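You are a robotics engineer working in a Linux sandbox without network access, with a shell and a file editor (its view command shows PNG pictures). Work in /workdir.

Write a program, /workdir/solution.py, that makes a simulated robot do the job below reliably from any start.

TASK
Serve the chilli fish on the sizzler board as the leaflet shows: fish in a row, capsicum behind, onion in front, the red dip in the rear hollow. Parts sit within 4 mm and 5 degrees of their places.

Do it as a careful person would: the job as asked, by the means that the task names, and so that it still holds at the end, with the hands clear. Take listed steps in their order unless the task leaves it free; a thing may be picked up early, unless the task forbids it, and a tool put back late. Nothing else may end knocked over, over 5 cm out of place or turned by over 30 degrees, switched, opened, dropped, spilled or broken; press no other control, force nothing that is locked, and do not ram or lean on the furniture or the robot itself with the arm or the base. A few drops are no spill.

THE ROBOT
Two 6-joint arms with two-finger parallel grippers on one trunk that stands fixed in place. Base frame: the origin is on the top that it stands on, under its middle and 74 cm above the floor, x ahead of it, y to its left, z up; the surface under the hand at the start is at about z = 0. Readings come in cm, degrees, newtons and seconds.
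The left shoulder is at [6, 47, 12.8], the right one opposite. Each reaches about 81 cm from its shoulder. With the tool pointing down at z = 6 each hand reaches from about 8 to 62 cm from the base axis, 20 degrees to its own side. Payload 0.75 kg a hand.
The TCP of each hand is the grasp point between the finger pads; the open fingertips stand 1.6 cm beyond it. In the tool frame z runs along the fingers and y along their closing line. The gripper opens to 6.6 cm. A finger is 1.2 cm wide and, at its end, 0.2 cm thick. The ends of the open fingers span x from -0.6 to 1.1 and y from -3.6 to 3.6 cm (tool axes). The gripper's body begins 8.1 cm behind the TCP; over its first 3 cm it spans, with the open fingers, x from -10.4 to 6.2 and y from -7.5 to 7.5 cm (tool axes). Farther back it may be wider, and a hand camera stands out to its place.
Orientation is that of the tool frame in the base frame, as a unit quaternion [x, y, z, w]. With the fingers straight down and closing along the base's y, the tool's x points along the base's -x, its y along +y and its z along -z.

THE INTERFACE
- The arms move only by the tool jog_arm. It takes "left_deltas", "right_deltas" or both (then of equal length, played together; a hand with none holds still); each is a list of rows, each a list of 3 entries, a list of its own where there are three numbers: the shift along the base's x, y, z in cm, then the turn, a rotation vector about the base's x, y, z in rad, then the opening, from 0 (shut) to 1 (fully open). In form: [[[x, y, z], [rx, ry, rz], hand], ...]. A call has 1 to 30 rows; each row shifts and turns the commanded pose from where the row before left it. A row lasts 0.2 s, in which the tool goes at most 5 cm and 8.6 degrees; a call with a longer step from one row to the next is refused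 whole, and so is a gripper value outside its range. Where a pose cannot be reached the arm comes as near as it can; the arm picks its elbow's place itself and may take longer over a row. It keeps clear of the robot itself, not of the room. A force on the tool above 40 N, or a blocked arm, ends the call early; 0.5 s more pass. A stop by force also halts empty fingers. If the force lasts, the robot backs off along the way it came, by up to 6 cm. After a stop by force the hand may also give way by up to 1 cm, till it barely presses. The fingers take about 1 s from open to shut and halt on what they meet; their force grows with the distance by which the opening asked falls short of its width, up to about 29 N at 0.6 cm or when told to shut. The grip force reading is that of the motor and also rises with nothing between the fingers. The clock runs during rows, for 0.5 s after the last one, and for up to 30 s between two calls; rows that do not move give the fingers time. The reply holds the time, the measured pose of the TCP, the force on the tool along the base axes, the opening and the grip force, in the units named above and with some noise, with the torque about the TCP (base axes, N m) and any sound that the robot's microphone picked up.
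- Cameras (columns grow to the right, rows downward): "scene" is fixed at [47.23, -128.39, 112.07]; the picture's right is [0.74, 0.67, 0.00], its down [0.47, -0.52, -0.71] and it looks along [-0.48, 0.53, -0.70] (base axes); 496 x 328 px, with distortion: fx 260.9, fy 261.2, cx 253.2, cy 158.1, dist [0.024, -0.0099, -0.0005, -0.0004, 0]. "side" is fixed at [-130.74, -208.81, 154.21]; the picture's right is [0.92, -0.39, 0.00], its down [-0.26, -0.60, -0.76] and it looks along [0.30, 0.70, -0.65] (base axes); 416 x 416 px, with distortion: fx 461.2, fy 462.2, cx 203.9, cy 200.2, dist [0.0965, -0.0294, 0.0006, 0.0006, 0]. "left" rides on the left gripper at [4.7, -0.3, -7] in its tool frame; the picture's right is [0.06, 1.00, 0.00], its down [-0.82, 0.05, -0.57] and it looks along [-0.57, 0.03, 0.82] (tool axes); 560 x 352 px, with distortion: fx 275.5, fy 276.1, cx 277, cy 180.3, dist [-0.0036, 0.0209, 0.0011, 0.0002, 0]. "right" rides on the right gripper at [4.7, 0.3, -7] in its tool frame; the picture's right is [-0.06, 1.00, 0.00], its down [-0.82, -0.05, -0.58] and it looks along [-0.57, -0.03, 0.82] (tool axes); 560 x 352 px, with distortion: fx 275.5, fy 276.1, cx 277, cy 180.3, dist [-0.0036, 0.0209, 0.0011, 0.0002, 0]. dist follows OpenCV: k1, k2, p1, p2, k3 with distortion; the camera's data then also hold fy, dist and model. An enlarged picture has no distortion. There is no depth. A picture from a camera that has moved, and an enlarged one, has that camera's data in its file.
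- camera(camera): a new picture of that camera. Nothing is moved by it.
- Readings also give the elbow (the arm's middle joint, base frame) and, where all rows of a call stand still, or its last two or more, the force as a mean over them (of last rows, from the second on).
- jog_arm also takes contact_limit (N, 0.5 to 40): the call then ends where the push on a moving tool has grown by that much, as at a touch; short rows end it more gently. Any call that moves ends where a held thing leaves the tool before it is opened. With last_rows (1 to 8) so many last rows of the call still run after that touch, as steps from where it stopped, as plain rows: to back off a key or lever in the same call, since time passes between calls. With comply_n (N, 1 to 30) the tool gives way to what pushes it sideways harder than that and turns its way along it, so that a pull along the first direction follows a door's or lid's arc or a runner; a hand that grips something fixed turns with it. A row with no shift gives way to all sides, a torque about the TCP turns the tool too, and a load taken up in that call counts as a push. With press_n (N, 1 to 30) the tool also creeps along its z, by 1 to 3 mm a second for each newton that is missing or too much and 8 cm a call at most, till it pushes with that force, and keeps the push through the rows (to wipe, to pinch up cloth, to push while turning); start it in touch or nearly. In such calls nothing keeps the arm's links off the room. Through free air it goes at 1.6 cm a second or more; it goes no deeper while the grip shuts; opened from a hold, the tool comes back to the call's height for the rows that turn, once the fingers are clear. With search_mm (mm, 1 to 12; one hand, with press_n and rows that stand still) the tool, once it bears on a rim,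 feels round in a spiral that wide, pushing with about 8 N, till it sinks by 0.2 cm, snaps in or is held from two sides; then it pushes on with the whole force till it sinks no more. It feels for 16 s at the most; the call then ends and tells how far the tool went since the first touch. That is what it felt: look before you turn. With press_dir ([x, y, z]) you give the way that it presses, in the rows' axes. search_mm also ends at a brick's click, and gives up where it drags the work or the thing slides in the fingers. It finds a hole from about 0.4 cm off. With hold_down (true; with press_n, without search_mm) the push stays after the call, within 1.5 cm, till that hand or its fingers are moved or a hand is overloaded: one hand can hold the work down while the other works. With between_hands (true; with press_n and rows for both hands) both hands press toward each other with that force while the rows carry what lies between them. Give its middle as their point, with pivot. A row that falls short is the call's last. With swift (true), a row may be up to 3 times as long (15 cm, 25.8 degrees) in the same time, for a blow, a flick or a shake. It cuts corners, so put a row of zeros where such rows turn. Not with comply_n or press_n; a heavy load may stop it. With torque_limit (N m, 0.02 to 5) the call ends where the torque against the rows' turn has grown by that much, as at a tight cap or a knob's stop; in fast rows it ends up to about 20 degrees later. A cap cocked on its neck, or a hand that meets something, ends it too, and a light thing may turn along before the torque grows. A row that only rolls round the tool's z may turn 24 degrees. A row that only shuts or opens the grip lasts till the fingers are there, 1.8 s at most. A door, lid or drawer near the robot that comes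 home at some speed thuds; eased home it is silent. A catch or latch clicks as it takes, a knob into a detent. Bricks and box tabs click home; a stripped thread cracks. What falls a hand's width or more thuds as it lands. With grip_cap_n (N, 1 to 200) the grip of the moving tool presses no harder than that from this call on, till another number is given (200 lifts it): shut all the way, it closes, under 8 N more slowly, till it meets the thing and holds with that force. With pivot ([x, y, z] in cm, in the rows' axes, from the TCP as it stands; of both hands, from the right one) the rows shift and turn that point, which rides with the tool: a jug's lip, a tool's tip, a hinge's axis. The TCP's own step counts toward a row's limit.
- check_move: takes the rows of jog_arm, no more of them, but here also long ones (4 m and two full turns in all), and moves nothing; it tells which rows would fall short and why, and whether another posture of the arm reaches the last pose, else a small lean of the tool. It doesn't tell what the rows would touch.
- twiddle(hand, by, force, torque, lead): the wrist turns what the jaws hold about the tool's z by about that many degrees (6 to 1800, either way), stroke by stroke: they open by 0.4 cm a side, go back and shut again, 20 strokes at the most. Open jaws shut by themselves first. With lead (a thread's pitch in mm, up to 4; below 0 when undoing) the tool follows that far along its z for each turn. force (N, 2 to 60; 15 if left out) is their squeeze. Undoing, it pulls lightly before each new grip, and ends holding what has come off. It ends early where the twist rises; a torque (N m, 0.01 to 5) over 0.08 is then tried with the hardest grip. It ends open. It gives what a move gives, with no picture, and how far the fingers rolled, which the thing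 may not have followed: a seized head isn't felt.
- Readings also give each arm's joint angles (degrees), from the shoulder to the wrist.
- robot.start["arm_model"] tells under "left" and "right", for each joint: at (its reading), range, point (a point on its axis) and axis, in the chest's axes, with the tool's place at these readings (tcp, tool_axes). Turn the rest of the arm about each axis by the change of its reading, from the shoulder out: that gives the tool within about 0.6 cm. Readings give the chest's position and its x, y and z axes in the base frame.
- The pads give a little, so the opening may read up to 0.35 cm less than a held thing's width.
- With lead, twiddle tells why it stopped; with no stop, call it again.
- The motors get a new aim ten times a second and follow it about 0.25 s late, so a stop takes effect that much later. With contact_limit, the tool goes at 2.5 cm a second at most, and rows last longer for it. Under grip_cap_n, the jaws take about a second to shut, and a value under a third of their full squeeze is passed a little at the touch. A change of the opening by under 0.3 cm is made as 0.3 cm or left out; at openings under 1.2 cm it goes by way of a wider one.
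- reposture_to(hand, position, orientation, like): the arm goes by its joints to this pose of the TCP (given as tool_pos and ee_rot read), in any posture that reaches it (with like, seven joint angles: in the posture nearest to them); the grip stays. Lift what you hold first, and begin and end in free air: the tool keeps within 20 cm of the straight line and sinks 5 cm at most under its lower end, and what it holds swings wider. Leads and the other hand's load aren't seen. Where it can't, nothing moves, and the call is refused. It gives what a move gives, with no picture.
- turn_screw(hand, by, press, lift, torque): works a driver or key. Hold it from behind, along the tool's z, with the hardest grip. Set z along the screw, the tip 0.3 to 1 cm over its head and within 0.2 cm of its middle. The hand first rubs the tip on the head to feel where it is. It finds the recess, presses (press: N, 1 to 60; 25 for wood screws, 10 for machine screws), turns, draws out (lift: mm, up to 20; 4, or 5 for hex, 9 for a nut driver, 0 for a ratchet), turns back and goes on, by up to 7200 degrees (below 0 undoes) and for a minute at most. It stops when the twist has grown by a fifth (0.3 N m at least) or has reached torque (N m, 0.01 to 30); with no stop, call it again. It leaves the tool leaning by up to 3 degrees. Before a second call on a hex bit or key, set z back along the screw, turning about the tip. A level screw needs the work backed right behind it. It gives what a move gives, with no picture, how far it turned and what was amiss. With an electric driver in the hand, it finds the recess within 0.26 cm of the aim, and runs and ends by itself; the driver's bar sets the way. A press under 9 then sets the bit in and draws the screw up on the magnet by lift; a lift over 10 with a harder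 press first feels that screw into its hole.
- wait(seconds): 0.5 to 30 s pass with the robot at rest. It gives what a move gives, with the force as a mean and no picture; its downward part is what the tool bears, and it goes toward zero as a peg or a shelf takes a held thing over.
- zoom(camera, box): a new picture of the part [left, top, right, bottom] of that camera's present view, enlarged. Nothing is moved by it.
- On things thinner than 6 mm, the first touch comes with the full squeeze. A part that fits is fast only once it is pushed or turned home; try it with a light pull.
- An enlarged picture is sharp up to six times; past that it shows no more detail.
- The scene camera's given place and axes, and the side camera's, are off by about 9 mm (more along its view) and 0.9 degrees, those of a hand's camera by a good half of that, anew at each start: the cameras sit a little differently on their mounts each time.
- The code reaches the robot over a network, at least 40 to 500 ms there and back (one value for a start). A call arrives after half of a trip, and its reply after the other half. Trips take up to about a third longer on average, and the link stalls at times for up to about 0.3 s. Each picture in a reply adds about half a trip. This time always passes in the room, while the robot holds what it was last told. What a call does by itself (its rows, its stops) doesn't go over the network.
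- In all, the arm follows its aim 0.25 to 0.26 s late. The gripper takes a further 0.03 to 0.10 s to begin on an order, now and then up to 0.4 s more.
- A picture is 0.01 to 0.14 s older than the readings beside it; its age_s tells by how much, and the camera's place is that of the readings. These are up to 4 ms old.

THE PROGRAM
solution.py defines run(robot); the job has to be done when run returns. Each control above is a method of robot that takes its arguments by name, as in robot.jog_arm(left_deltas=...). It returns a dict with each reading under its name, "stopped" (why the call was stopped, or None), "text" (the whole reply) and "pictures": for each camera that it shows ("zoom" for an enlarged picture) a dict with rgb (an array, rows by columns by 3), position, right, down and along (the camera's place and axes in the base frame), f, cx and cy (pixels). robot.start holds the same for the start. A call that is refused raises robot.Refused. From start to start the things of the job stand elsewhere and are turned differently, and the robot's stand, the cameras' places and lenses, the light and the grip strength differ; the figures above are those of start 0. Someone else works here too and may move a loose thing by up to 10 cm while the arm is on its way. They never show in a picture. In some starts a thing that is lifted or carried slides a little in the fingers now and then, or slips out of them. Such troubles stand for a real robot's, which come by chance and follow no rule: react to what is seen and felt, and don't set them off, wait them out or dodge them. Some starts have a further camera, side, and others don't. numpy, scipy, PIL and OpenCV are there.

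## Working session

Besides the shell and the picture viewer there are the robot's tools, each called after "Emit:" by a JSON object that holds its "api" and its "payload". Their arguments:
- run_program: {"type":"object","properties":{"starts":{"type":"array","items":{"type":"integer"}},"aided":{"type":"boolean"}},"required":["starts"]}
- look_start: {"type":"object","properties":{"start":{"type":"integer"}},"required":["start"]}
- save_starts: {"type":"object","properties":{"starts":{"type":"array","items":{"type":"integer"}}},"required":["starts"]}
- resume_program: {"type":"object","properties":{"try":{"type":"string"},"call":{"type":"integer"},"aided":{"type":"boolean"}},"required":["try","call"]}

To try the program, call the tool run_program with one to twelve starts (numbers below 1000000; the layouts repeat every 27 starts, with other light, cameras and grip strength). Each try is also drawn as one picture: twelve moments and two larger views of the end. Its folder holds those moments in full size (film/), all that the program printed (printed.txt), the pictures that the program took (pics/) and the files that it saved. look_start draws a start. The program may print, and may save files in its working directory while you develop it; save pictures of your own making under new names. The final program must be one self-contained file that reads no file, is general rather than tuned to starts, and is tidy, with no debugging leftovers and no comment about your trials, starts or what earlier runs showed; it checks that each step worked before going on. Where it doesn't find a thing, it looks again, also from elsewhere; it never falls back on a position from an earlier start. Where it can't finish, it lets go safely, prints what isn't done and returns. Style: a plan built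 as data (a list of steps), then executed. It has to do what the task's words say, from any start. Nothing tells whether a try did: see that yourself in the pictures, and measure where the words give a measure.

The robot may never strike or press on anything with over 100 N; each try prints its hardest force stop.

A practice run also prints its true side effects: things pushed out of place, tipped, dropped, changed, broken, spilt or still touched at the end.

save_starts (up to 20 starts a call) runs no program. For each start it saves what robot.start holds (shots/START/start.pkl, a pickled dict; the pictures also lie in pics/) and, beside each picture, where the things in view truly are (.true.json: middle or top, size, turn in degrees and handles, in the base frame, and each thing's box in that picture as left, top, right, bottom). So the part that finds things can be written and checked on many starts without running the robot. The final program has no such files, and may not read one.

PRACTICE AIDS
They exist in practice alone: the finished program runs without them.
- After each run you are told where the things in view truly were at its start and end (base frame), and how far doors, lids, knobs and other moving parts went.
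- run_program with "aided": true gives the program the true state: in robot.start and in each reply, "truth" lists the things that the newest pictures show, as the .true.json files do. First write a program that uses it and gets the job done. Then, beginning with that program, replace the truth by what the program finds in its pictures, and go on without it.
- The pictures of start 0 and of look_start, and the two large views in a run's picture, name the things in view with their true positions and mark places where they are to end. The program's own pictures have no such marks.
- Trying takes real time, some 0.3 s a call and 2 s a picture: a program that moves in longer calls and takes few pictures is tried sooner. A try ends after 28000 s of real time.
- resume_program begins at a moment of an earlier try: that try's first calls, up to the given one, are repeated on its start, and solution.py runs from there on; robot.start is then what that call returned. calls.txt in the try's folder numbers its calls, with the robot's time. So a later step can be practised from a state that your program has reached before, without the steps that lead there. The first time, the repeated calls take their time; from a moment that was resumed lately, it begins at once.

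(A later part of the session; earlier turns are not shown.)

```bash
cd /workdir && cat src/70_work.py
```

```text
# ------------------------------------------------------------------ the work

# Places for the hands, as x, y to the hand's own side, yaw toward that side, and lean.
PARK = (26, 40, 0, 0)
SURVEYS = [[(43, 14, 0, 0), (28, 6, 0, -18), (25, 26, 0, -18), (37, 34, 0, -18), (43, 54, 0, -18), (28, 54, 0, -18)],
           [(32, 58, 0, -12), (34, 46, 70, -6), (34, 42, -70, -6), (32, 24, -90, -6), (30, 8, -90, -6), (30, 6, 0, -6)]]
# Where the hands look at the board from, as x, y to the hand's own side and z, to calibrate the joints.
BOARD_LOOKS = [(-4, 36, 14), (2, 28, 24), (10, 24, 16), (0, 10, 14), (-14, 6, 13), (-12, 18, 25), (-18, 24, 13)]
# A step is given up after so many moves; each trouble counts as three.
PATIENCE = 30


def slide_of(tool):
    """The way up that runs along the fingers' faces."""
    return unit(UP - tool[2, 1] * tool[:3, 1])


class Load:
    """A thing in hand. Its hold is its pose in the tool frame, and its origin where it was taken from."""

    def __init__(self, arm, thing, grip, shape):
        self.arm, self.thing, self.grip, self.shape, self.origin = arm, thing, grip, shape, thing.frame
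        self.hold = self.first_hold = inverse(arm.pose) @ thing.frame

    def cloud(self):
        return place(self.hold, self.thing.kind.cloud)

    def guesses(self, tool):
        """Poses that the thing may have now: as it was taken, as last seen, slid down, or swung about the pinch."""
        pinch, frame = self.grip.pinch, tool @ self.hold
        sag = unit(np.cross(place(frame, self.thing.kind.cloud.mean(0)) - place(frame, pinch), -UP))
        swung = [shifted(frame @ pose(pinch), np.r_[0, 0, 0, sag * np.radians(angle)]) @ pose(-pinch)
                 for angle in (7, 14, -7, 21, -14, 28, -21, 35)]
        guesses = [tool @ self.first_hold, frame, moved(frame, -0.6 * slide_of(tool)), *swung]
        return guesses[1:] if self.thing.kind.bears else guesses

    def measure(self, view):
        """Takes up how the thing lies between the fingers."""
        kind, fits = self.thing.kind, []
        if self.arm.gap < max(self.grip.width - 1.2, 0.15):
            raise Trouble("the %s has left the fingers" % kind.name)
        sigma = ((0.1, 0.1, 0.1, 0.08, 0.08, 0.03) if kind.bears else
                 (0.2, 0.2, 0.2, 0.04, 0.04, 0.04 if kind.turns == 1 else 0.001))
        for guess in self.guesses(view.tool):
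            fits.append(fit(self.shape, [view], guess, sigma, 0.7, (), self.grip.pinch))
            if fits[-1].share > 0.75:
                break
        found = max(fits, key=lambda found: found.share)
        note("   feel", len(fits), "%.2f %d %.2f" % found[1:], offset(view.tool @ self.first_hold @ pose(self.grip.pinch), found.frame @ pose(self.grip.pinch)) * [1, 1, 1, 57, 57, 57], "tilt %.1f gap %.2f" % (tilt_of(found.frame), self.arm.gap), truly(view, self.thing, found.frame))  #DBG
        if found.share < 0.4:
            raise Trouble("the %s does not lie in the fingers as it should" % kind.name)
        self.hold, self.thing.frame = inverse(view.tool) @ found.frame, found.frame

    def held(self):
        return self.arm.gap > 0.2 and "left the tool" not in (self.arm.reply["stopped"] or "")

    def setting(self, frame):
        """The tool pose that sets the thing down at a pose, and how much higher it first touches."""
        kind, held = self.thing.kind, self.grip.tool @ self.hold
        level = levelled(held, self.grip.pinch)
        if kind.turns > 1:
            return frame @ pose(-level[:3, 3]) @ self.grip.tool, 0.0
        tool = frame @ inverse(level) @ self.grip.tool
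        return tool, place(frame, kind.cloud)[:, 2].min() - place(tool, self.cloud())[:, 2].min()


class Waiter:
    """Serves things with both arms, one arm at a time."""

    def __init__(self, robot, plan):
        self.arms = [Arm(robot, side) for side in ("left", "right")]
        self.plan, self.scene, self.load = plan, None, None
        self.served = {}                        # the steps that are done, each with its thing
        self.passed = set()                     # the steps that have been done at some time
        self.spent = collections.Counter()      # the moves and troubles of each step
        self.aim = np.eye(4)                    # the tool pose last tried
        self.mishaps = []                       # the tool poses at which something went wrong
        self.troubles = {}                      # what last went wrong in each step

    # Looking round.

    def stand(self, arm, x, y, yaw, lean):
        arm.drift = np.eye(4)
        goal = tool_pose((x, arm.sign * y, 23), arm.sign * yaw, lean)
        if self.scene is None:
            arm.glide(goal, 3.0)
        else:
            self.travel(arm, goal)

    def park(self, arm):
        if apart(arm.pose, flat(PARK[0], arm.sign * PARK[1])) > 3:
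            self.stand(arm, *PARK)

    def sweep(self, places):
        views = []
        for arm in self.arms:
            self.take_over(arm)
            for spot in places:
                self.stand(arm, *spot)
                arm.open()
                views.append(arm.look())
        return views

    def calibrate(self):
        """Finds how the cameras sit and how far the joints' readings are off. Gives the views taken."""
        for arm in self.arms:
            arm.bias = np.zeros(6)
        views = self.sweep(SURVEYS[0])
        for arm in self.arms:
            share = calibrate_mount(arm, [view for view in views if view.arm is arm])
            note("mount", arm.side, "%.2f" % share)  #DBG
            if share < 0.6:
                raise Trouble("the %s camera does not show the fingers as it should" % arm.side)
        for view in views:
            view.update()
        board, score = Overhead(views, "is wood", 2.0).find(36.6, 22, range(-180, 0, 3), 1)[0]
        if score < 0.3:
            raise Trouble("the board is not to be seen")
        for arm in self.arms[::-1]:
            self.take_over(arm)
            for x, y, z in BOARD_LOOKS:
                spot, target = place(flat(*board[:3, 3]), [(x, arm.sign * y, z), (0, arm.sign * 4, 2)])
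                toward = target - spot
                lean = np.clip(np.degrees(np.arctan2(np.hypot(*toward[:2]) + 4, 7 - toward[2])) - 28, -12, 15)
                goal = arm.drawn_in(tool_pose(spot, np.degrees(np.arctan2(toward[1], toward[0])), lean))
                if arm.strain(moved(goal, -0.5 * UP)) <= 1 or arm.strain(goal) <= 1:
                    arm.glide(goal, 3.0)
                    views.append(arm.look())
        board, shares = calibrate_joints(views, board)
        note("board", board[:2, 3], yaw_of(board), np.array(shares), *(np.degrees(arm.bias) for arm in self.arms))  #DBG
        if np.percentile(shares, 35) < 0.55:
            raise Trouble("the views of the board do not agree")
        return views

    def survey(self):
        """Takes in the whole scene anew; looks again from elsewhere if something is missing."""
        views = self.sweep(SURVEYS[0]) if self.scene else self.calibrate()
        before, self.scene = self.scene, Scene(views, self.scene)
        if self.scene.missing():
            self.scene = Scene(views + self.sweep(SURVEYS[1]), before, tumbled=True)
        note("SURVEY, missing", self.scene.missing())  #DBG
        self.served = {step: thing for step in self.served if self.scene.all(step.on)
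                       for thing in self.scene.all(step.what) if self.error(step, thing.frame) < 2}

    def align(self, view, bearer, spot):
        """Aligns a view with a bearer round a spot; a served dish helps with the board. Gives the doubt."""
        for dish in self.scene.all("dish"):
            if bearer.kind.name == "board" and dish in self.served.values():
                self.scene.align(view, dish, spot)
        return self.scene.align(view, bearer, spot)

    def anchor(self, view, thing, seen, height):
        """Corrects the arm's drift so that a thing is seen where it is known to be, and measures those round it."""
        spot = place(thing.frame, thing.kind.middle)
        view.arm.drift = moved(view.arm.drift, (spot - place(seen, thing.kind.middle)) * [1, 1, height])
        view.update()
        for other in self.scene.things:
            if other not in (thing, *self.served.values()) and not other.kind.bears and other.outside(spot) < 6:
                near = self.scene.sight(other, view, 0.4)
                if near.share > 0.6:
                    other.frame = self.scene.standing(other.kind, near.frame)

    def measure(self, view, thing):
        """Finds where a thing stands. The doubt of the fit that it gives includes that about the thing's bearer."""
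        bearer = self.scene.bearer_of(thing)
        doubt = self.align(view, bearer, place(thing.frame, thing.kind.middle))
        found = self.scene.sight(thing, view, search=True)
        note("   measure", thing.kind.name, "%.2f %d %.2f" % found[1:], found.frame[:3, 3], "%.1f" % yaw_of(found.frame), truly(view, thing, found.frame))  #DBG
        on_tray = bearer.kind.name == "tray"
        if found.share > 0.55:
            thing.frame = self.scene.standing(thing.kind, found.frame)
            self.anchor(view, thing, found.frame, on_tray or np.isinf(doubt))
        return found._replace(doubt=0.0 if on_tray else min(max(found.doubt, doubt), 1.0))

    def home(self, arm, thing):
        """Finds where the hand is against a thing that it is about to take. Gives the view."""
        kind, view, bearer = thing.kind, arm.look(), self.scene.bearer_of(thing)
        spot = place(thing.frame, kind.middle)
        aligned = bearer.kind.name != "tray" and self.align(view, bearer, spot) < np.inf
        found = self.scene.sight(thing, view, search=True)
        note("   home", kind.name, "%.2f %d %.2f" % found[1:], found.frame[:3, 3], "%.1f" % yaw_of(found.frame), truly(view, thing, found.frame))  #DBG
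        if found.share > 0.45:
            if abs(wrap(yaw_of(found.frame) - yaw_of(thing.frame))) > 3:
                thing.frame = flat(*spot, yaw_of(found.frame)) @ pose(-kind.middle)
            self.anchor(view, thing, found.frame, not aligned)
        elif found.count >= 22:
            raise Trouble("the %s is not where it was" % kind.name)
        return view

    def viewpoint(self, thing, tried):
        """An arm and a tool pose for a steep view of a thing, unlike those tried."""
        length, width, _ = np.ptp(thing.kind.cloud, axis=0)
        spot = place(thing.frame, thing.kind.cloud.mean(0) * [1, 1, 0] + UP)
        back, choices = (12 + 0.6 * length) * np.array([-0.3, 0, 0.95]), []
        for arm in self.arms:
            for yaw in range(0, 360, 15):
                for lean in (-16, -8, 0, 10, 20, 30):
                    tool = tool_pose(spot, yaw, lean) @ pose(-arm.mount[:3, 3] - back)
                    way = np.linalg.norm(offset(arm.pose, tool) * [1, 1, 1, 10, 10, 10])
                    endwise = (length - width) / 4 * abs(np.cos(np.radians(yaw - yaw_of(thing.frame))))
                    cost = 2 * arm.strain(tool) + abs(lean + 14) / 15 + way / 25 + endwise
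                    choices.append((cost + shunned(tool, self.mishaps + tried, 4), arm, tool))
        cost, arm, tool = min(choices, key=lambda choice: choice[0])
        if np.isinf(cost):
            raise Trouble("the %s is out of reach" % thing.kind.name)
        return arm, tool

    def inspect(self, thing, marginal):
        """Brings a hand's camera over a thing and measures it. Gives the last view.

        While that leaves doubt, or marginal holds for the pose found, it looks from elsewhere too.
        """
        tried, frames, weights = [], [], []
        for _ in range(3):
            arm, self.aim = self.viewpoint(thing, tried)
            tried.append(self.aim)
            view = self.look_from(arm, self.aim)
            found = self.measure(view, thing)
            thing.upright = thing.upright or found.share > 0.78
            if not thing.upright:
                self.scene.examine(thing, [view] + [self.look_from(arm, self.aim @ pose((0, y, 0))) for y in (3.8, -3.8)])
                if not thing.upright:
                    return view
            elif found.share > 0.55:
                frames.append(thing.frame)
                weights.append(1 / (found.doubt ** 2 + 0.05 ** 2))
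                steps = [offset(thing.frame, frame) for frame in frames]
                thing.frame = shifted(thing.frame, np.average(steps, 0, weights))
                if sum(weights) > 95 and not marginal(thing.frame):
                    break
        if not frames:
            raise Trouble("the %s is not where it was" % thing.kind.name)
        return view

    # Moving.

    def take_over(self, arm):
        for other in self.arms:
            if other is not arm:
                self.park(other)

    def travel(self, arm, goal, step=2.5):
        """Takes the hand and what it holds to a pose, or as near above it as keeps them clear of everything."""
        points, margin = hand_cloud(arm.gap, arm.gap), 1.5
        if self.load:
            points, margin = np.vstack([points, self.load.cloud()]), 1.0
        relief = self.scene.relief(self.load and self.load.thing)
        tools = arm.way(goal, step)
        lifts = []
        for tool in tools:
            spots = place(arm.drawn_in(moved(tool, 3 * UP)), points) - 3 * UP
            lifts.append(max((relief.top(spots, 1.2) + margin - spots[:, 2]).max(), 0))
        lifts = ndimage.maximum_filter1d(lifts, 3)
        if lifts[0] > 0.3:
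            arm.glide(moved(tools[0], lifts[0] * UP), 1.5)
        if apart(arm.pose, goal) > 9:
            arm.drift = np.eye(4)
        tools = [arm.drawn_in(moved(tool, lift * UP)) for tool, lift in zip(tools, lifts)]
        arm.follow(tools[1:])
        if arm.miss(tools[-1]) > 0.8:
            arm.go(tools[-1], within=0.8)

    def look_from(self, arm, tool):
        self.take_over(arm)
        self.travel(arm, tool)
        arm.open()
        return arm.look()

    def pick(self, arm, thing, grip):
        kind = thing.kind
        self.aim = thing.frame @ grip.tool
        self.take_over(arm)
        self.travel(arm, self.aim @ pose((0, 0, -6)))
        self.home(arm, thing)
        relief = self.scene.relief(thing)
        room = room_for(kind, thing.frame, grip, relief)
        if room is None:
            raise Trouble("there is no room for the fingers at the %s" % kind.name)
        arm.set_gap(opening(grip, room))
        hand = place(thing.frame @ grip.tool, hand_cloud(opening(grip, room), grip.width))
        low = np.clip((relief.top(hand) + 0.1 - hand[:, 2]).max(), 0, kind.brush)
        high = max(kind.cloud[:, 2].max() + 0.5 - place(grip.tool, TIP)[2], 1.5)
        slide = slide_of(self.aim)
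        for height, step in ((high, 1.5), (low + 0.35, 0.6)):
            arm.go(moved(thing.frame @ grip.tool, height * slide), step, 0.12, 2)
            view = self.home(arm, thing)
        shape = kind.shape if kind.bears else Trace(kind.shape, view, thing.frame, self.scene.in_front(thing))
        self.aim = moved(thing.frame @ grip.tool, low * slide)
        arm.go(self.aim, 0.3, 0.15, 2)
        note("  at", room, offset(arm.pose, self.aim), arm.force)  #DBG
        if arm.pose[2, 3] - self.aim[2, 3] > 0.3:
            raise Trouble("the fingers do not get down beside the %s" % kind.name)
        arm.set_gap(0, grip_cap_n=kind.force)
        note("  shut", arm.gap, grip.width, arm.reply[arm.side + "_finger_force"])  #DBG
        if not max(grip.width - 0.75, 0.2) < arm.gap < grip.width + 0.35:
            raise Trouble("the fingers did not close on the %s as they should" % kind.name)
        self.load = Load(arm, thing, grip, shape)
        lever = np.linalg.norm(kind.cloud - grip.pinch, axis=1).max()
        arm.go(arm.drawn_in(moved(arm.pose, (0.8 + 0.3 * lever) * UP)), 0.8)
        self.load.measure(arm.look())

    def aim_load(self, station):
        """Looks at the thing in hand and at where it is to go. Gives its setting."""
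        load, frame, view = self.load, station.frame, self.load.arm.look()
        load.measure(view)
        if apart(load.origin, frame) > 1.5 or abs(wrap(yaw_of(load.origin) - yaw_of(frame))) > 20:
            self.align(view, station.bearer, place(frame, load.grip.pinch * [1, 1, 0]))
        note("  put", offset(load.arm.pose, load.setting(frame)[0]) * [1, 1, 1, 57, 57, 57], "%.2f" % load.setting(frame)[1])  #DBG
        return load.setting(frame)

    def put(self, station):
        arm, thing, grip, frame = self.load.arm, self.load.thing, self.load.grip, station.frame
        kind, self.aim = thing.kind, frame @ grip.tool
        self.travel(arm, self.load.setting(frame)[0])
        tool, touch = self.aim_load(station)
        arm.go(arm.drawn_in(moved(tool, max(arm.pose[2, 3] - tool[2, 3], touch + 1) * UP)), 1.0, 0.15, 2)
        tool, touch = self.aim_load(station)
        arm.go(moved(tool, (touch + 0.9) * UP), 0.8, 0.1, 2)
        tool, touch = self.aim_load(station)
        arm.go(moved(tool, (touch + (0.4 if station.bearer.kind.name == "dish" else 0.7)) * UP), 0.3, 0.07, 3)
        for rub in kind.rubs:
            arm.follow(arm.way(moved(tool, frame[:3, :2] @ rub + kind.drop * UP), 0.25)[1:], 3)
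            note("  rub", offset(arm.pose, tool) * [1, 1, 1, 57, 57, 57], arm.force)  #DBG
        arm.go(moved(tool, kind.drop * UP), 0.3, 0.15, 1)
        note("  set", offset(arm.pose, tool) * [1, 1, 1, 57, 57, 57], arm.force)  #DBG
        room = room_for(kind, frame, grip, self.scene.relief(thing)) or ROOMS[-1]
        arm.set_gap(max(opening(grip, room), arm.gap + 0.6))
        self.release(frame)
        arm.glide(moved(arm.pose, 2.8 * slide_of(arm.pose)), 0.6)

    def release(self, frame):
        """Takes note that the thing in hand has been let go at a pose."""
        thing, self.load = self.load.thing, None
        if isinstance(thing.kind, Tumbled):
            spot, thing.kind = place(frame, thing.kind.middle), KINDS[thing.kind.name]
            frame = self.scene.standing(thing.kind, flat(*spot, yaw_of(frame)))
        thing.frame = frame

    def let_go(self):
        """After trouble: sets down what is still held where it came from, and lifts the hands clear."""
        if self.load:
            load, arm = self.load, self.load.arm
            with contextlib.suppress(Trouble):
                if load.held():
                    tool, touch = load.setting(load.origin)
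                    self.travel(arm, tool)
                    arm.go(moved(tool, (touch / 2 + 0.2) * UP), 0.5, 0.3, 1)
            self.release(load.origin)
            arm.set_gap(max(arm.gap + 0.6, load.grip.width + 0.5))
        for arm in self.arms:
            if arm.pose[2, 3] < 15:
                arm.set_gap(max(arm.grip * FULL_GAP, arm.gap + 0.6 * (arm.grip == 0)))
                arm.glide(moved(arm.pose, 5 * slide_of(arm.pose)), 1.0)

    # Serving.

    def goal(self, step):
        """A step's place. Those on the dish lie between where it is and where it should be."""
        bearer = self.scene.one(step.on)
        frame = bearer.frame
        if step.on == "dish":
            frame = shifted(frame, offset(frame, self.scene.one("board").frame @ flat(*DISH_SEAT)) / 2)
        return Station(bearer, frame @ flat(*step.seat), 0.0)

    def error(self, step, frame):
        """How far a pose is off a step's place, as a multiple of what the step allows."""
        goal = self.goal(step).frame
        twist = abs(wrap(yaw_of(frame) - yaw_of(goal))) if KINDS[step.what].turns == 1 else 0
        return max(apart(frame, goal) / step.shift, twist / step.twist)

    def choose(self, step):
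        """The thing for a step: the one at its place, or else one that has strayed, or the easiest to bring."""
        goal, things = self.goal(step), self.scene.all(step.what)
        loose = [thing for thing in things if thing not in self.served.values()]
        places = [self.goal(other).frame for other in self.plan if other.what == step.what and other is not step]
        spare = [thing for thing in loose if all(apart(thing.frame, frame) > 1.5 for frame in places)]
        if not spare:
            raise Trouble("no %s is to be seen" % step.what)
        near = min(spare, key=lambda thing: apart(thing.frame, goal.frame))
        if len(spare) == 1 or self.scene.bearer_of(near).kind.name == "dish":
            return near
        return min(spare, key=lambda thing: first_leg(self.scene, self.arms, thing, goal, self.mishaps).cost
                   + apart(thing.frame, goal.frame) / 50)

    def check_neighbours(self, view, thing):
        """Takes back the steps whose things, next to one just set down, look as if they had been pushed."""
        for step, other in list(self.served.items()):
            if other is not thing and not other.kind.bears and other.outside(thing.frame[:3, 3]) < 5:
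                near = self.scene.sight(other, view)
                if near.count > 25 and (near.share < 0.5 or self.error(step, near.frame) > 1.7):
                    note("UNSERVE", step.what, near.share, self.error(step, near.frame))  #DBG
                    del self.served[step]

    def serve(self, step):
        """Brings a thing to its place and checks it there. The more often it has been moved, the more is let pass."""
        thing = self.choose(step)
        for moves in itertools.count():
            limit = 1.45 if step in self.passed and not moves else np.clip(0.7 + 0.15 * moves, 1, 1.45)
            view = self.inspect(thing, lambda frame: min(limit, 1.15) < self.error(step, frame) < limit + 0.7)
            note("CHECK", step.what, moves, "%.2f %.1f" % (apart(thing.frame, self.goal(step).frame), wrap(yaw_of(thing.frame) - yaw_of(self.goal(step).frame))), "t=%d" % max(arm.reply["t"] for arm in self.arms), verdict(step))  #DBG
            if thing.upright and self.error(step, thing.frame) < limit:
                self.served[step] = thing
                self.passed.add(step)
                if moves:
                    self.check_neighbours(view, thing)
                return
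            self.spent[step] += 1
            leg = first_leg(self.scene, self.arms, thing, self.goal(step), self.mishaps)
            if np.isinf(leg.cost) or self.spent[step] > PATIENCE:
                raise Trouble("the %s cannot be brought to its place" % step.what)
            note("LEG", leg.arm.side, leg.grip.pinch, leg.grip.width, "tip %.2f lean %d" % (place(leg.grip.tool, TIP)[2], np.degrees(np.arcsin(leg.grip.tool[2, 0]))), "cost %.1f" % leg.cost, leg.start[:2, 3], "->", leg.end.frame[:3, 3], "%d" % yaw_of(leg.end.frame), "tilt %d" % tilt_of(leg.end.frame))  #DBG
            thing.frame = leg.start
            self.pick(leg.arm, thing, leg.grip)
            self.put(leg.end)
            if thing.kind.bears and apart(leg.start, leg.end.frame) > 1.5:
                self.survey()
                thing = self.choose(step)

    def next_step(self):
        """The first step that is neither done nor given up; none if the first of all has been given up."""
        steps = [step for step in self.plan if step not in self.served and self.spent[step] < PATIENCE]
        return steps[0] if steps and self.spent[self.plan[0]] < PATIENCE else None

    def go_through(self):
        """Does or checks each step of the plan in its order. After trouble it looks round and goes on from there."""
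        self.served, unsure = {}, self.scene is None
        while step := self.next_step():
            try:
                if unsure:
                    self.let_go()
                    self.survey()
                else:
                    self.serve(step)
                unsure = False
            except Trouble as trouble:
                note("TROUBLE", step.what, trouble)  #DBG
                self.spent[step] += 3
                self.mishaps.append(self.aim)
                self.troubles[step], unsure = trouble, True

    def work(self):
        """Goes through the plan till a whole round finds everything in its place."""
        spent = None
        while spent != self.spent:
            spent = self.spent.copy()
            note("ROUND")  #DBG
            self.go_through()

    def leave(self):
        self.let_go()
        for arm in self.arms:
            self.park(arm)
```

```bash
cd /workdir && cat src/30_view.py src/40_shapes.py
```

```text
# ------------------------------------------------------------------ pictures

# One shut finger in the tool frame: up its outer edge, the tip's corners, up its inner edge.
FINGER = np.array([[1.595, 1.715, -2.027], [0.916, 0.1, 1.473], [0.916, 0, 1.473],
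                   [-0.073, 0, 1.473], [-2.318, 0.626, -4.527]])
KNUCKLE = np.array([[2.3, 0.15, -3.85], [2.3, 9.0, -3.85], [0.5, 9.0, -5.5], [0.5, 0.15, -5.5]])


def finger_points(points, gap, side):
    return (points + [0, gap / 2, 0]) * [1, side, 1]


def ramp(values, low, high):
    return np.clip((values - low) / (high - low), 0, 1)


def sample(image, pixels, outside=None):
    options = {"mode": "nearest"} if outside is None else {"cval": outside}
    return ndimage.map_coordinates(image, [pixels[..., 1], pixels[..., 0]], np.float32, order=1, **options)


class View:
    """A hand camera's picture without distortion, with the camera's place and colour maps."""

    def __init__(self, picture, arm):
        self.arm, self.gap = arm, arm.gap
        self.focal, self.centre = picture["f"], np.array([picture["cx"], picture["cy"]])
        lens = np.array([[self.focal, 0, self.centre[0]], [0, picture.get("fy", self.focal), self.centre[1]], [0, 0, 1]])
        ideal = lens.copy()
        ideal[1, 1] = self.focal
        self.size = picture["rgb"].shape[1::-1]
        maps = cv2.initUndistortRectifyMap(lens, np.array(picture.get("dist", [0] * 5), float), None, ideal,
                                           self.size, cv2.CV_32FC1)
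        rgb = cv2.remap(np.ascontiguousarray(picture["rgb"]), *maps, cv2.INTER_LINEAR, borderMode=cv2.BORDER_REPLICATE)
        self.pixels = rgb
        self.reading = arm.solve(camera_pose(picture) @ inverse(arm.given_mount), arm.reading)[0]
        self.maps = {}
        self.update()

    def update(self):
        """Takes up the arm's present calibration and drift."""
        self.tool = self.arm.drift @ self.arm.forward(self.reading + self.arm.bias)[0]
        self.frame = self.tool @ self.arm.mount
        mask = np.zeros(self.size[::-1], np.uint8)
        for side in (1, -1):
            edge = self.project(place(self.tool, finger_points(FINGER, self.gap, side)))
            outline = [edge[1] + 9 * (edge[0] - edge[1]), *edge[1:4], edge[3] + 9 * (edge[4] - edge[3])]
            cv2.fillPoly(mask, [np.int32(outline)], 1)
            cv2.fillPoly(mask, [np.int32(self.project(place(self.tool, finger_points(KNUCKLE, self.gap, side))))], 1)
        self.hidden = cv2.dilate(mask, np.ones((7, 7), np.uint8))

    @property
    def eye(self):
        return self.frame[:3, 3]

    def local(self, points):
        return (points - self.eye) @ self.frame[:3, :3]

    def project(self, points):
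        local = self.local(points)
        return local[..., :2] / np.maximum(local[..., 2:], 0.5) * self.focal + self.centre

    def ground(self, pixels, z):
        """Where the rays through pixels meet the level z."""
        flat_rays = (np.asarray(pixels, float) - self.centre) / self.focal
        rays = flat_rays @ self.frame[:3, :2].T + self.frame[:3, 2]
        return self.eye + rays * ((z - self.eye[2]) / np.minimum(rays[..., 2:], -0.02))

    def sees(self, points):
        return sample(self.hidden, self.project(points), 1) < 0.5

    def slope(self, points, normals):
        """How fast the pixels of points move along their normals as the points move."""
        local = self.local(points)
        depth = np.maximum(local[:, 2:], 0.5)
        rates = np.c_[normals, -(normals * local[:, :2]).sum(1, keepdims=True) / depth] * self.focal / depth
        return rates @ self.frame[:3, :3].T

    def normals(self, points, tangents):
        """Unit vectors in the picture across an edge: outward, for an outline that runs anticlockwise."""
        along = unit(self.project(points + 0.01 * tangents) - self.project(points))
        return np.c_[-along[:, 1], along[:, 0]]

    def colour(self, name):
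        if name not in self.maps:
            self.maps = {name: np.float32(COLOURS[name](Tones(self)))}
        return self.maps[name]


class Tones:
    """The ratios of a view's colours, which do not change with brightness."""

    def __init__(self, view):
        self.rgb, self.hidden = cv2.GaussianBlur(np.float32(view.pixels), (0, 0), 0.8), view.hidden
        red, green, blue = cv2.split(np.log(self.rgb + 8))
        self.warm = red - blue                                  # follows the colour of the light
        self.pink = red - green + 0.6 * (blue - green)          # hardly depends on it
        self.yellow = green - blue
        self.light = green


def wood_map(tones):
    """Warmer than the table top, which is what the palest part of a picture shows."""
    lit = (tones.hidden < 0.5) & (tones.light > np.log(50)) & (tones.light < np.log(245)) & (np.abs(tones.pink) < 0.2)
    pale = np.clip(np.percentile(tones.warm[lit], 12), 0.1, 0.5) if lit.sum() > 500 else 0.3
    return 1.5 * ramp(tones.warm, pale, pale + 0.8) * ramp(tones.pink, -0.3, -0.15)


def closed(field, size=9):
    """Fills the streaks that highlights cut into a colour."""
    kernel = cv2.getStructuringElement(cv2.MORPH_ELLIPSE, (size, size))
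    return cv2.morphologyEx(field, cv2.MORPH_CLOSE, kernel)


def hue_map(tones, weights, low):
    """A weighted sum of red, green and blue, as a share of the most that is near."""
    field = tones.rgb @ np.float32(weights)
    most = cv2.blur(cv2.dilate(field, np.ones((31, 31), np.uint8)), (31, 31))
    return closed(ramp(field / np.maximum(most, 15), low, 0.85))


def deep_map(field):
    """Much lower than what lies round it."""
    return ramp(closed(field, 61) - field, 0.4, 0.8)


def steel_map(tones):
    """Darker than the table top, and less warm than wood."""
    return -1.2 * ramp(tones.warm, 0.45, 1.05) - np.log(tones.rgb[..., 0] + 8)


def tray_map(tones):
    """Less warm than what lies round it."""
    warm = np.clip(tones.warm, -0.1, 0.6)
    return ramp(cv2.GaussianBlur(warm, (0, 0), 12) - cv2.GaussianBlur(warm, (0, 0), 1.5), -0.025, 0.025)


def onion_map(tones):
    """More purple than the picture at large, as both the skin and the pale flesh are."""
    lit = ramp(tones.rgb[..., 0], 45, 65) * (tones.hidden < 0.5)
    purple = cv2.GaussianBlur(0.6 * tones.pink - 0.44 * tones.yellow, (0, 0), 1.0)
    ground = np.clip(np.percentile(purple[lit > 0.5], 75), -0.08, 0.05) if (lit > 0.5).sum() > 500 else 0.0
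    flesh = ramp(purple - ground, 0.02, 0.12) * lit * ramp(-tones.yellow, -0.3, -0.2)
    return closed(np.maximum(flesh, ramp(tones.pink, 0.35, 0.5) * ramp(-tones.yellow, -0.05, 0.05)), 5)


def band(values, low, high, soft=0.05):
    return ramp(values, low - soft, low + soft) * ramp(-values, -high - soft, -high + soft)


COLOURS = {
    # Maps that fall off sharply at a thing's edge.
    "wood": wood_map,
    "pale": lambda tones: ramp(-cv2.GaussianBlur(tones.warm, (0, 0), 1), -0.65, 0) * 5,
    "dark": lambda tones: ramp(-tones.rgb.max(2), -140, 0) * 1.5,
    "red": lambda tones: hue_map(tones, (1, -1.6, 0.6), -0.1),
    "purple": lambda tones: hue_map(tones, (0.6, -1.4, 0.8), 0.1),
    "green": lambda tones: hue_map(tones, (-1, 1, 0), 0.1),
    "bright red": lambda tones: ramp(tones.pink, 0.5, 0.95),
    "flesh": lambda tones: closed(tones.yellow, 7) * 2,
    "leaf": lambda tones: ramp(tones.rgb[..., 1], 0, 200) * 1.5 * ramp(-tones.pink, -0.15, 0.0),
    "steel": steel_map,
    "light": lambda tones: tones.light,
    # Maps that tell the kinds of things apart.
    "is wood": lambda tones: ramp(wood_map(tones), 0, 0.85),
    "is tray": tray_map,
    "is leaf": lambda tones: band(tones.pink, -0.7, -0.08, 0.03),
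    "is fish": lambda tones: closed(ramp(tones.pink, 0.25, 0.35) * ramp(tones.yellow, 0.0, 0.1), 5),
    "is capsicum": lambda tones: closed(ramp(-tones.pink, 0.33, 0.67), 5),
    "is onion": onion_map,
    "is chilli": lambda tones: ramp(tones.pink, 0.7, 0.85) * ramp(tones.yellow, 0.0, 0.1),
    "is soy": lambda tones: deep_map(tones.light) * band(tones.pink, 0.1, 0.45),
    "is lime": lambda tones: closed(band(tones.pink, -1.0, -0.12, 0.03), 5),
    "is handle": lambda tones: deep_map(-steel_map(tones)) * band(tones.pink, -0.15, 0.15),
    "is cloth": lambda tones: ramp(tones.yellow, 0.6, 0.8) * band(tones.pink, -0.7, 0.2),
}


def find_edges(view, field, points, normals, reach, blocked=None):
    """Seeks where a map falls off along the normals. Gives which points are in view, which were found, and where."""
    pixels = view.project(points)
    steps = np.arange(-reach - 1, reach + 1.01, 0.5)
    lines = pixels[:, None] + steps[:, None] * normals[:, None]
    covered = sample(view.hidden if blocked is None else blocked, lines, 1) > 0.05
    fall = -np.gradient(sample(field, lines), axis=1) * 2
    fall[ndimage.maximum_filter1d(covered, 3, axis=1)] = 0
    best = (fall * (1 - 0.5 * np.abs(steps) / (reach + 1))).argmax(1)
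    rows = np.arange(len(best))
    peak = fall[rows, best]
    weights = np.clip(fall - 0.5 * peak[:, None], 0, None) * (np.abs(steps - steps[best, None]) < 3)
    shift = (weights * steps).sum(1) / (weights.sum(1) + 1e-9)
    near_cover = ndimage.maximum_filter1d(covered, 7, axis=1)
    visible = ~near_cover[:, len(steps) // 2]
    found = (peak > 0.06) & ~near_cover[rows, best] & (best > 0) & (best < len(steps) - 1)
    return visible, found, pixels + shift[:, None] * normals


def robust_step(jacobian, errors, scale, prior_errors, prior_sigma):
    """One Gauss-Newton step that discounts pixel errors beyond scale and keeps near a prior."""
    weights = 1 / (1 + (errors / scale) ** 2) / max(scale, 1.5) ** 2
    stiffness = 1 / np.asarray(prior_sigma, float) ** 2
    normal = jacobian.T @ (jacobian * weights[:, None]) + np.diag(stiffness)
    return -np.linalg.solve(normal, jacobian.T @ (weights * errors) + stiffness * prior_errors)


# ------------------------------------------------------------------ shapes
# Each shape's origin lies under its middle. outline() tells what a view should show of its edge:
# points of the shape, and their outward normals in the picture. Its fringe is by how many pixels
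# its colour reaches beyond that edge.

def table(text, columns):
    return np.array(text.split(), float).reshape(-1, columns) / 100


def circle(radius, count=48):
    angles = np.linspace(0, 2 * np.pi, count + 1)
    return radius * np.c_[np.cos(angles), np.sin(angles)]


def resample(polygon, spacing):
    """Evenly spaced points round a polygon, and their tangents."""
    loop = np.vstack([polygon, polygon[:1]])
    way = np.r_[0, np.cumsum(np.linalg.norm(np.diff(loop, axis=0), axis=1))]
    marks = np.arange(spacing / 2, way[-1], spacing)
    before, points, after = (np.transpose([np.interp((marks + shift) % way[-1], way, axis) for axis in loop.T])
                             for shift in (-0.1, 0, 0.1))
    return points, unit(after - before)


def rounded_box(length, width, radius):
    arcs = [circle(radius, 32)[8 * k:8 * k + 9] + [x * (length / 2 - radius), y * (width / 2 - radius)]
            for k, (x, y) in enumerate(((1, 1), (-1, 1), (-1, -1), (1, -1)))]
    return np.vstack(arcs)


def block(x, y, z):
    return np.stack(np.meshgrid(x, y, z), -1).reshape(-1, 3).astype(float)


def toward_eye(points, eye, z):
    """Where the lines from points to the eye pass the level z."""
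    return points + (eye - points) * ((z - points[:, 2:]) / (eye[2] - points[:, 2:]))


class Patch:
    """A level patch of one colour."""

    def __init__(self, polygon, z, colour, spacing=0.5, fringe=0.0):
        points, tangents = resample(polygon, spacing)
        self.points, self.tangents = at_height(points, z), at_height(tangents, 0)
        self.colour, self.fringe = colour, fringe

    def shown(self, eye):
        return self.points, self.tangents

    def outline(self, view, frame):
        points, tangents = self.shown(place(inverse(frame), view.eye))
        return points, view.normals(place(frame, points), tangents @ frame[:3, :3].T)


class Slab(Patch):
    """An upright slab: of a side that faces the camera, the lower edge bounds it."""

    def shown(self, eye):
        facing = ((eye - self.points) * np.cross(self.tangents, UP)).sum(1) > 0
        return self.points * np.where(facing[:, None], [1, 1, 0], 1), self.tangents


class Leaf(Patch):
    """The cabbage leaf, as far as the dish's wall lets it show."""

    def shown(self, eye):
        clear = (np.abs(toward_eye(self.points, eye, 2.0)[:, :2]) < [11.0, 6.6]).all(1)
        return self.points[clear], self.tangents[clear]


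class Dip(Patch):
    """The surface of a dip, as far as it shows through the mouth of its glass."""
    radius, level, top = 2.43, 2.5, 3.4

    def __init__(self, mouth, colour, fringe):
        super().__init__(circle(self.radius), self.level, colour, 0.3, fringe)
        self.mouth, self.rim = mouth, Patch(circle(mouth), self.top, colour, 0.3)

    def shown(self, eye):
        far = np.hypot(*toward_eye(self.points, eye, self.top)[:, :2].T) < self.mouth
        near = np.hypot(*toward_eye(self.rim.points, eye, self.level)[:, :2].T) < self.radius
        return np.r_[self.points[far], self.rim.points[near]], np.r_[self.tangents[far], self.rim.tangents[near]]


class Skin:
    """A curved surface of one colour: a grid whose rows run anticlockwise and follow each other upward."""

    def __init__(self, grid, colour, fringe):
        self.points, self.colour, self.fringe = np.reshape(grid, (-1, 3)), colour, fringe
        index = np.arange(len(self.points)).reshape(np.shape(grid)[:2])
        self.faces = np.stack([index[:-1, :-1], index[:-1, 1:], index[1:, 1:], index[1:, :-1]], -1).reshape(-1, 4)

    def outline(self, view, frame):
        pixels, count = np.clip(view.project(place(frame, self.points)), -2000, 2000), len(self.points)
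        first, second = (pixels[self.faces[:, k + 2]] - pixels[self.faces[:, k]] for k in (0, 1))
        faces = self.faces[first[:, 0] * second[:, 1] < first[:, 1] * second[:, 0]]
        mask = np.zeros(view.size[::-1], np.uint8)
        for corners in np.int32(np.round(pixels * 16))[faces]:
            cv2.fillConvexPoly(mask, corners, 1, shift=4)
        start, end = faces.ravel(), np.roll(faces, -1, 1).ravel()
        along = pixels[end] - pixels[start]
        normals = unit(along @ [[0, 1], [-1, 0]])
        keep = ~np.isin(start * count + end, end * count + start) & (np.linalg.norm(along, axis=1) > 0.5)
        keep &= sample(mask, (pixels[start] + pixels[end]) / 2 + 2 * normals, 0) == 0
        return (self.points[start[keep]] + self.points[end[keep]]) / 2, normals[keep]


# A fish piece's radii as shares of an ellipsoid's: 40 round each of 8 latitudes.
FISH_RADII = table("""
    113 120 123 132 138 130 122 120 117 111 104 102 100 101 104 109 115 117 115 114
    111 115 118 114 117 120 121 116 106 109 115 113 114 120 134 132 120 114 110 106
     97 107 112 114 128 125 116 112 104  98  95  95  92  95  98 100 101 101 100 100
     97  97  97 100 104 105 106 104  98  95  98 100 104 117 125 120 113 105 100  96
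     87  92  99 101 105 105 100  98  92  90  90  91  91  93  93  93  97  98  97  94
     89  88  88  90  94  99  98  99  91  88  90  93  97 120 123 106 103  99  93  90
     86  86  92  96  98  97  94  95  92  93  93  96  93  92  94  95  98 100  99 102
     96  90  91  89  98 106 104 103  96  90  92  93  95  99 104 101  95  93  91  87
     87  89  94 100 102 100 100 102 102 102  99  98  91  97 100 101 104 116 113 104
    102  94  94  93 100 114 118 114 108  96  98 100 104 106 103 102  98  95  92  87
     95 102 108 111 109 110 115 120 113 108 107 104  96 100 102 104 110 114 121 119
    103 100  99  99 101 107 110 110 110 104  99 102 109 113 111 105 102 100  98  96
    111 113 115 120 122 126 125 121 115 108 102  99  97 101 105 108 113 118 123 121
    111 109 107 106 104 102 103 103 105 106 102  99 102 107 109 107 109 109 109 110
    105 106 107 108 109 110 110 109 107 104 102 100  98  99 101 103 105 107 110 109
    106 104 103 102 101 100 100 101 102 102 101 100 101 102 103 102 103 104 104 105
""", 40)

LEAF_EDGE = table("""
     927 -309   918 -192   940 -117   974   83   984  205   959  244   891  303   884  323   882  373   869  394
     847  407   737  427   716  447   690  490   646  510   465  507   315  534   160  544  -176  540  -292  525
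    -431  494  -638  497  -667  487  -731  441  -860  427  -885  417  -899  398  -894  306  -942  243  -956  198
    -890 -172  -898 -209  -927 -272  -932 -307  -911 -341  -845 -383  -828 -447  -802 -470  -755 -478  -633 -471
    -595 -478  -518 -509  -463 -517  -152 -497   177 -504   406 -532   488 -533   545 -520   627 -486   731 -479
     776 -469   798 -448   804 -390   812 -376   900 -338
""", 2)


def fish_skin():
    latitudes = np.radians([-90, -54, -42, -28, -12, 4, 19, 33, 48, 66, 90])
    radii = np.r_[np.outer([1.0, 1.22], np.ones(40)), FISH_RADII, np.full((1, 40), 0.95)]
    radii = np.pad(radii, ((0, 0), (0, 1)), "wrap")
    sphere = np.array([at_height(circle(np.cos(angle), 40), np.sin(angle)) for angle in latitudes])
    return Skin(sphere * radii[..., None] * [2.3, 1.55, 1.22] + [0.01, 0.04, 1.22], "red", -1.0)


CHUNK_CORNERS = np.array([[-1.23, -0.93], [1.21, -1.23], [-1.905, 0.99], [1.905, 1.23]])


def chunk_arch(length=1.0, top=1.705, fall=0.885):
    """The skin of a vegetable chunk arches over its four corners."""
    narrow, wide = (np.linspace(*ends, 13) for ends in (CHUNK_CORNERS[:2], CHUNK_CORNERS[2:]))
    arch = top - fall * np.linspace(-1, 1, 13) ** 2
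    return np.array([at_height(row * [length, 1], arch) for row in np.linspace(narrow, wide, 8)])


def chunk_body(colour):
    """A whole chunk: a tube of skin and inner face, shut at both ends."""
    skin, inner = chunk_arch(), chunk_arch(0.87, 1.0, 0.83)
    skin, inner = (np.r_[(skin + inner)[:1] / 2, face, (skin + inner)[-1:] / 2] for face in (skin, inner))
    return Skin(np.hstack([skin, inner[:, ::-1], skin[:, :1]]), colour, 0.0)


class Posed:
    """A shape at some pose in its frame."""

    def __init__(self, shape, lie):
        self.shape, self.lie, self.colour, self.fringe = shape, lie, shape.colour, shape.fringe

    def outline(self, view, frame):
        points, normals = self.shape.outline(view, frame @ self.lie)
        return place(self.lie, points), normals


class Spoon:
    """Its handle stands out on a pale ground. On the board its sides mirror the wood, and the bowl stands out."""
    colour, fringe = "steel", 0.5

    def __init__(self):
        square = resample(np.array([[-20, -4], [20, -4], [20, 4], [-20, 4]]), 2)[0] / [20, 4]
        square = np.vstack([square, square[:1]])
        profile = (0.08, 0), (0, 0.2), (0, 1.22), (0.15, 1.42), (0.665, 1.42)
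        self.handle = Skin([at_height(square * [4.335 - inset, 0.665 - inset] + [5.035, 0], z) for inset, z in profile],
                           self.colour, self.fringe)
        self.top = Patch(rounded_box(8.65, 1.23, 0.2) + [4.96, 0], 1.25, self.colour, 0.4)
        self.bowl = Patch(circle(1.0)[3:-3] * [2.8, 2.0] + [-6.63, 0], 1.2, self.colour, 0.4)

    def outline(self, view, frame):
        parts = (self.top, self.bowl) if frame[2, 3] > 0.9 else (self.handle,)
        return [np.vstack(rows) for rows in zip(*(part.outline(view, frame) for part in parts))]


BOARD_SHAPE = Slab(rounded_box(36.6, 22.0, 1.3), 2.0, "wood")
BOWL_SHAPE = Patch(circle(1.0) * [2.7, 1.9] + [-6.7, 0], 1.0, "light")
```

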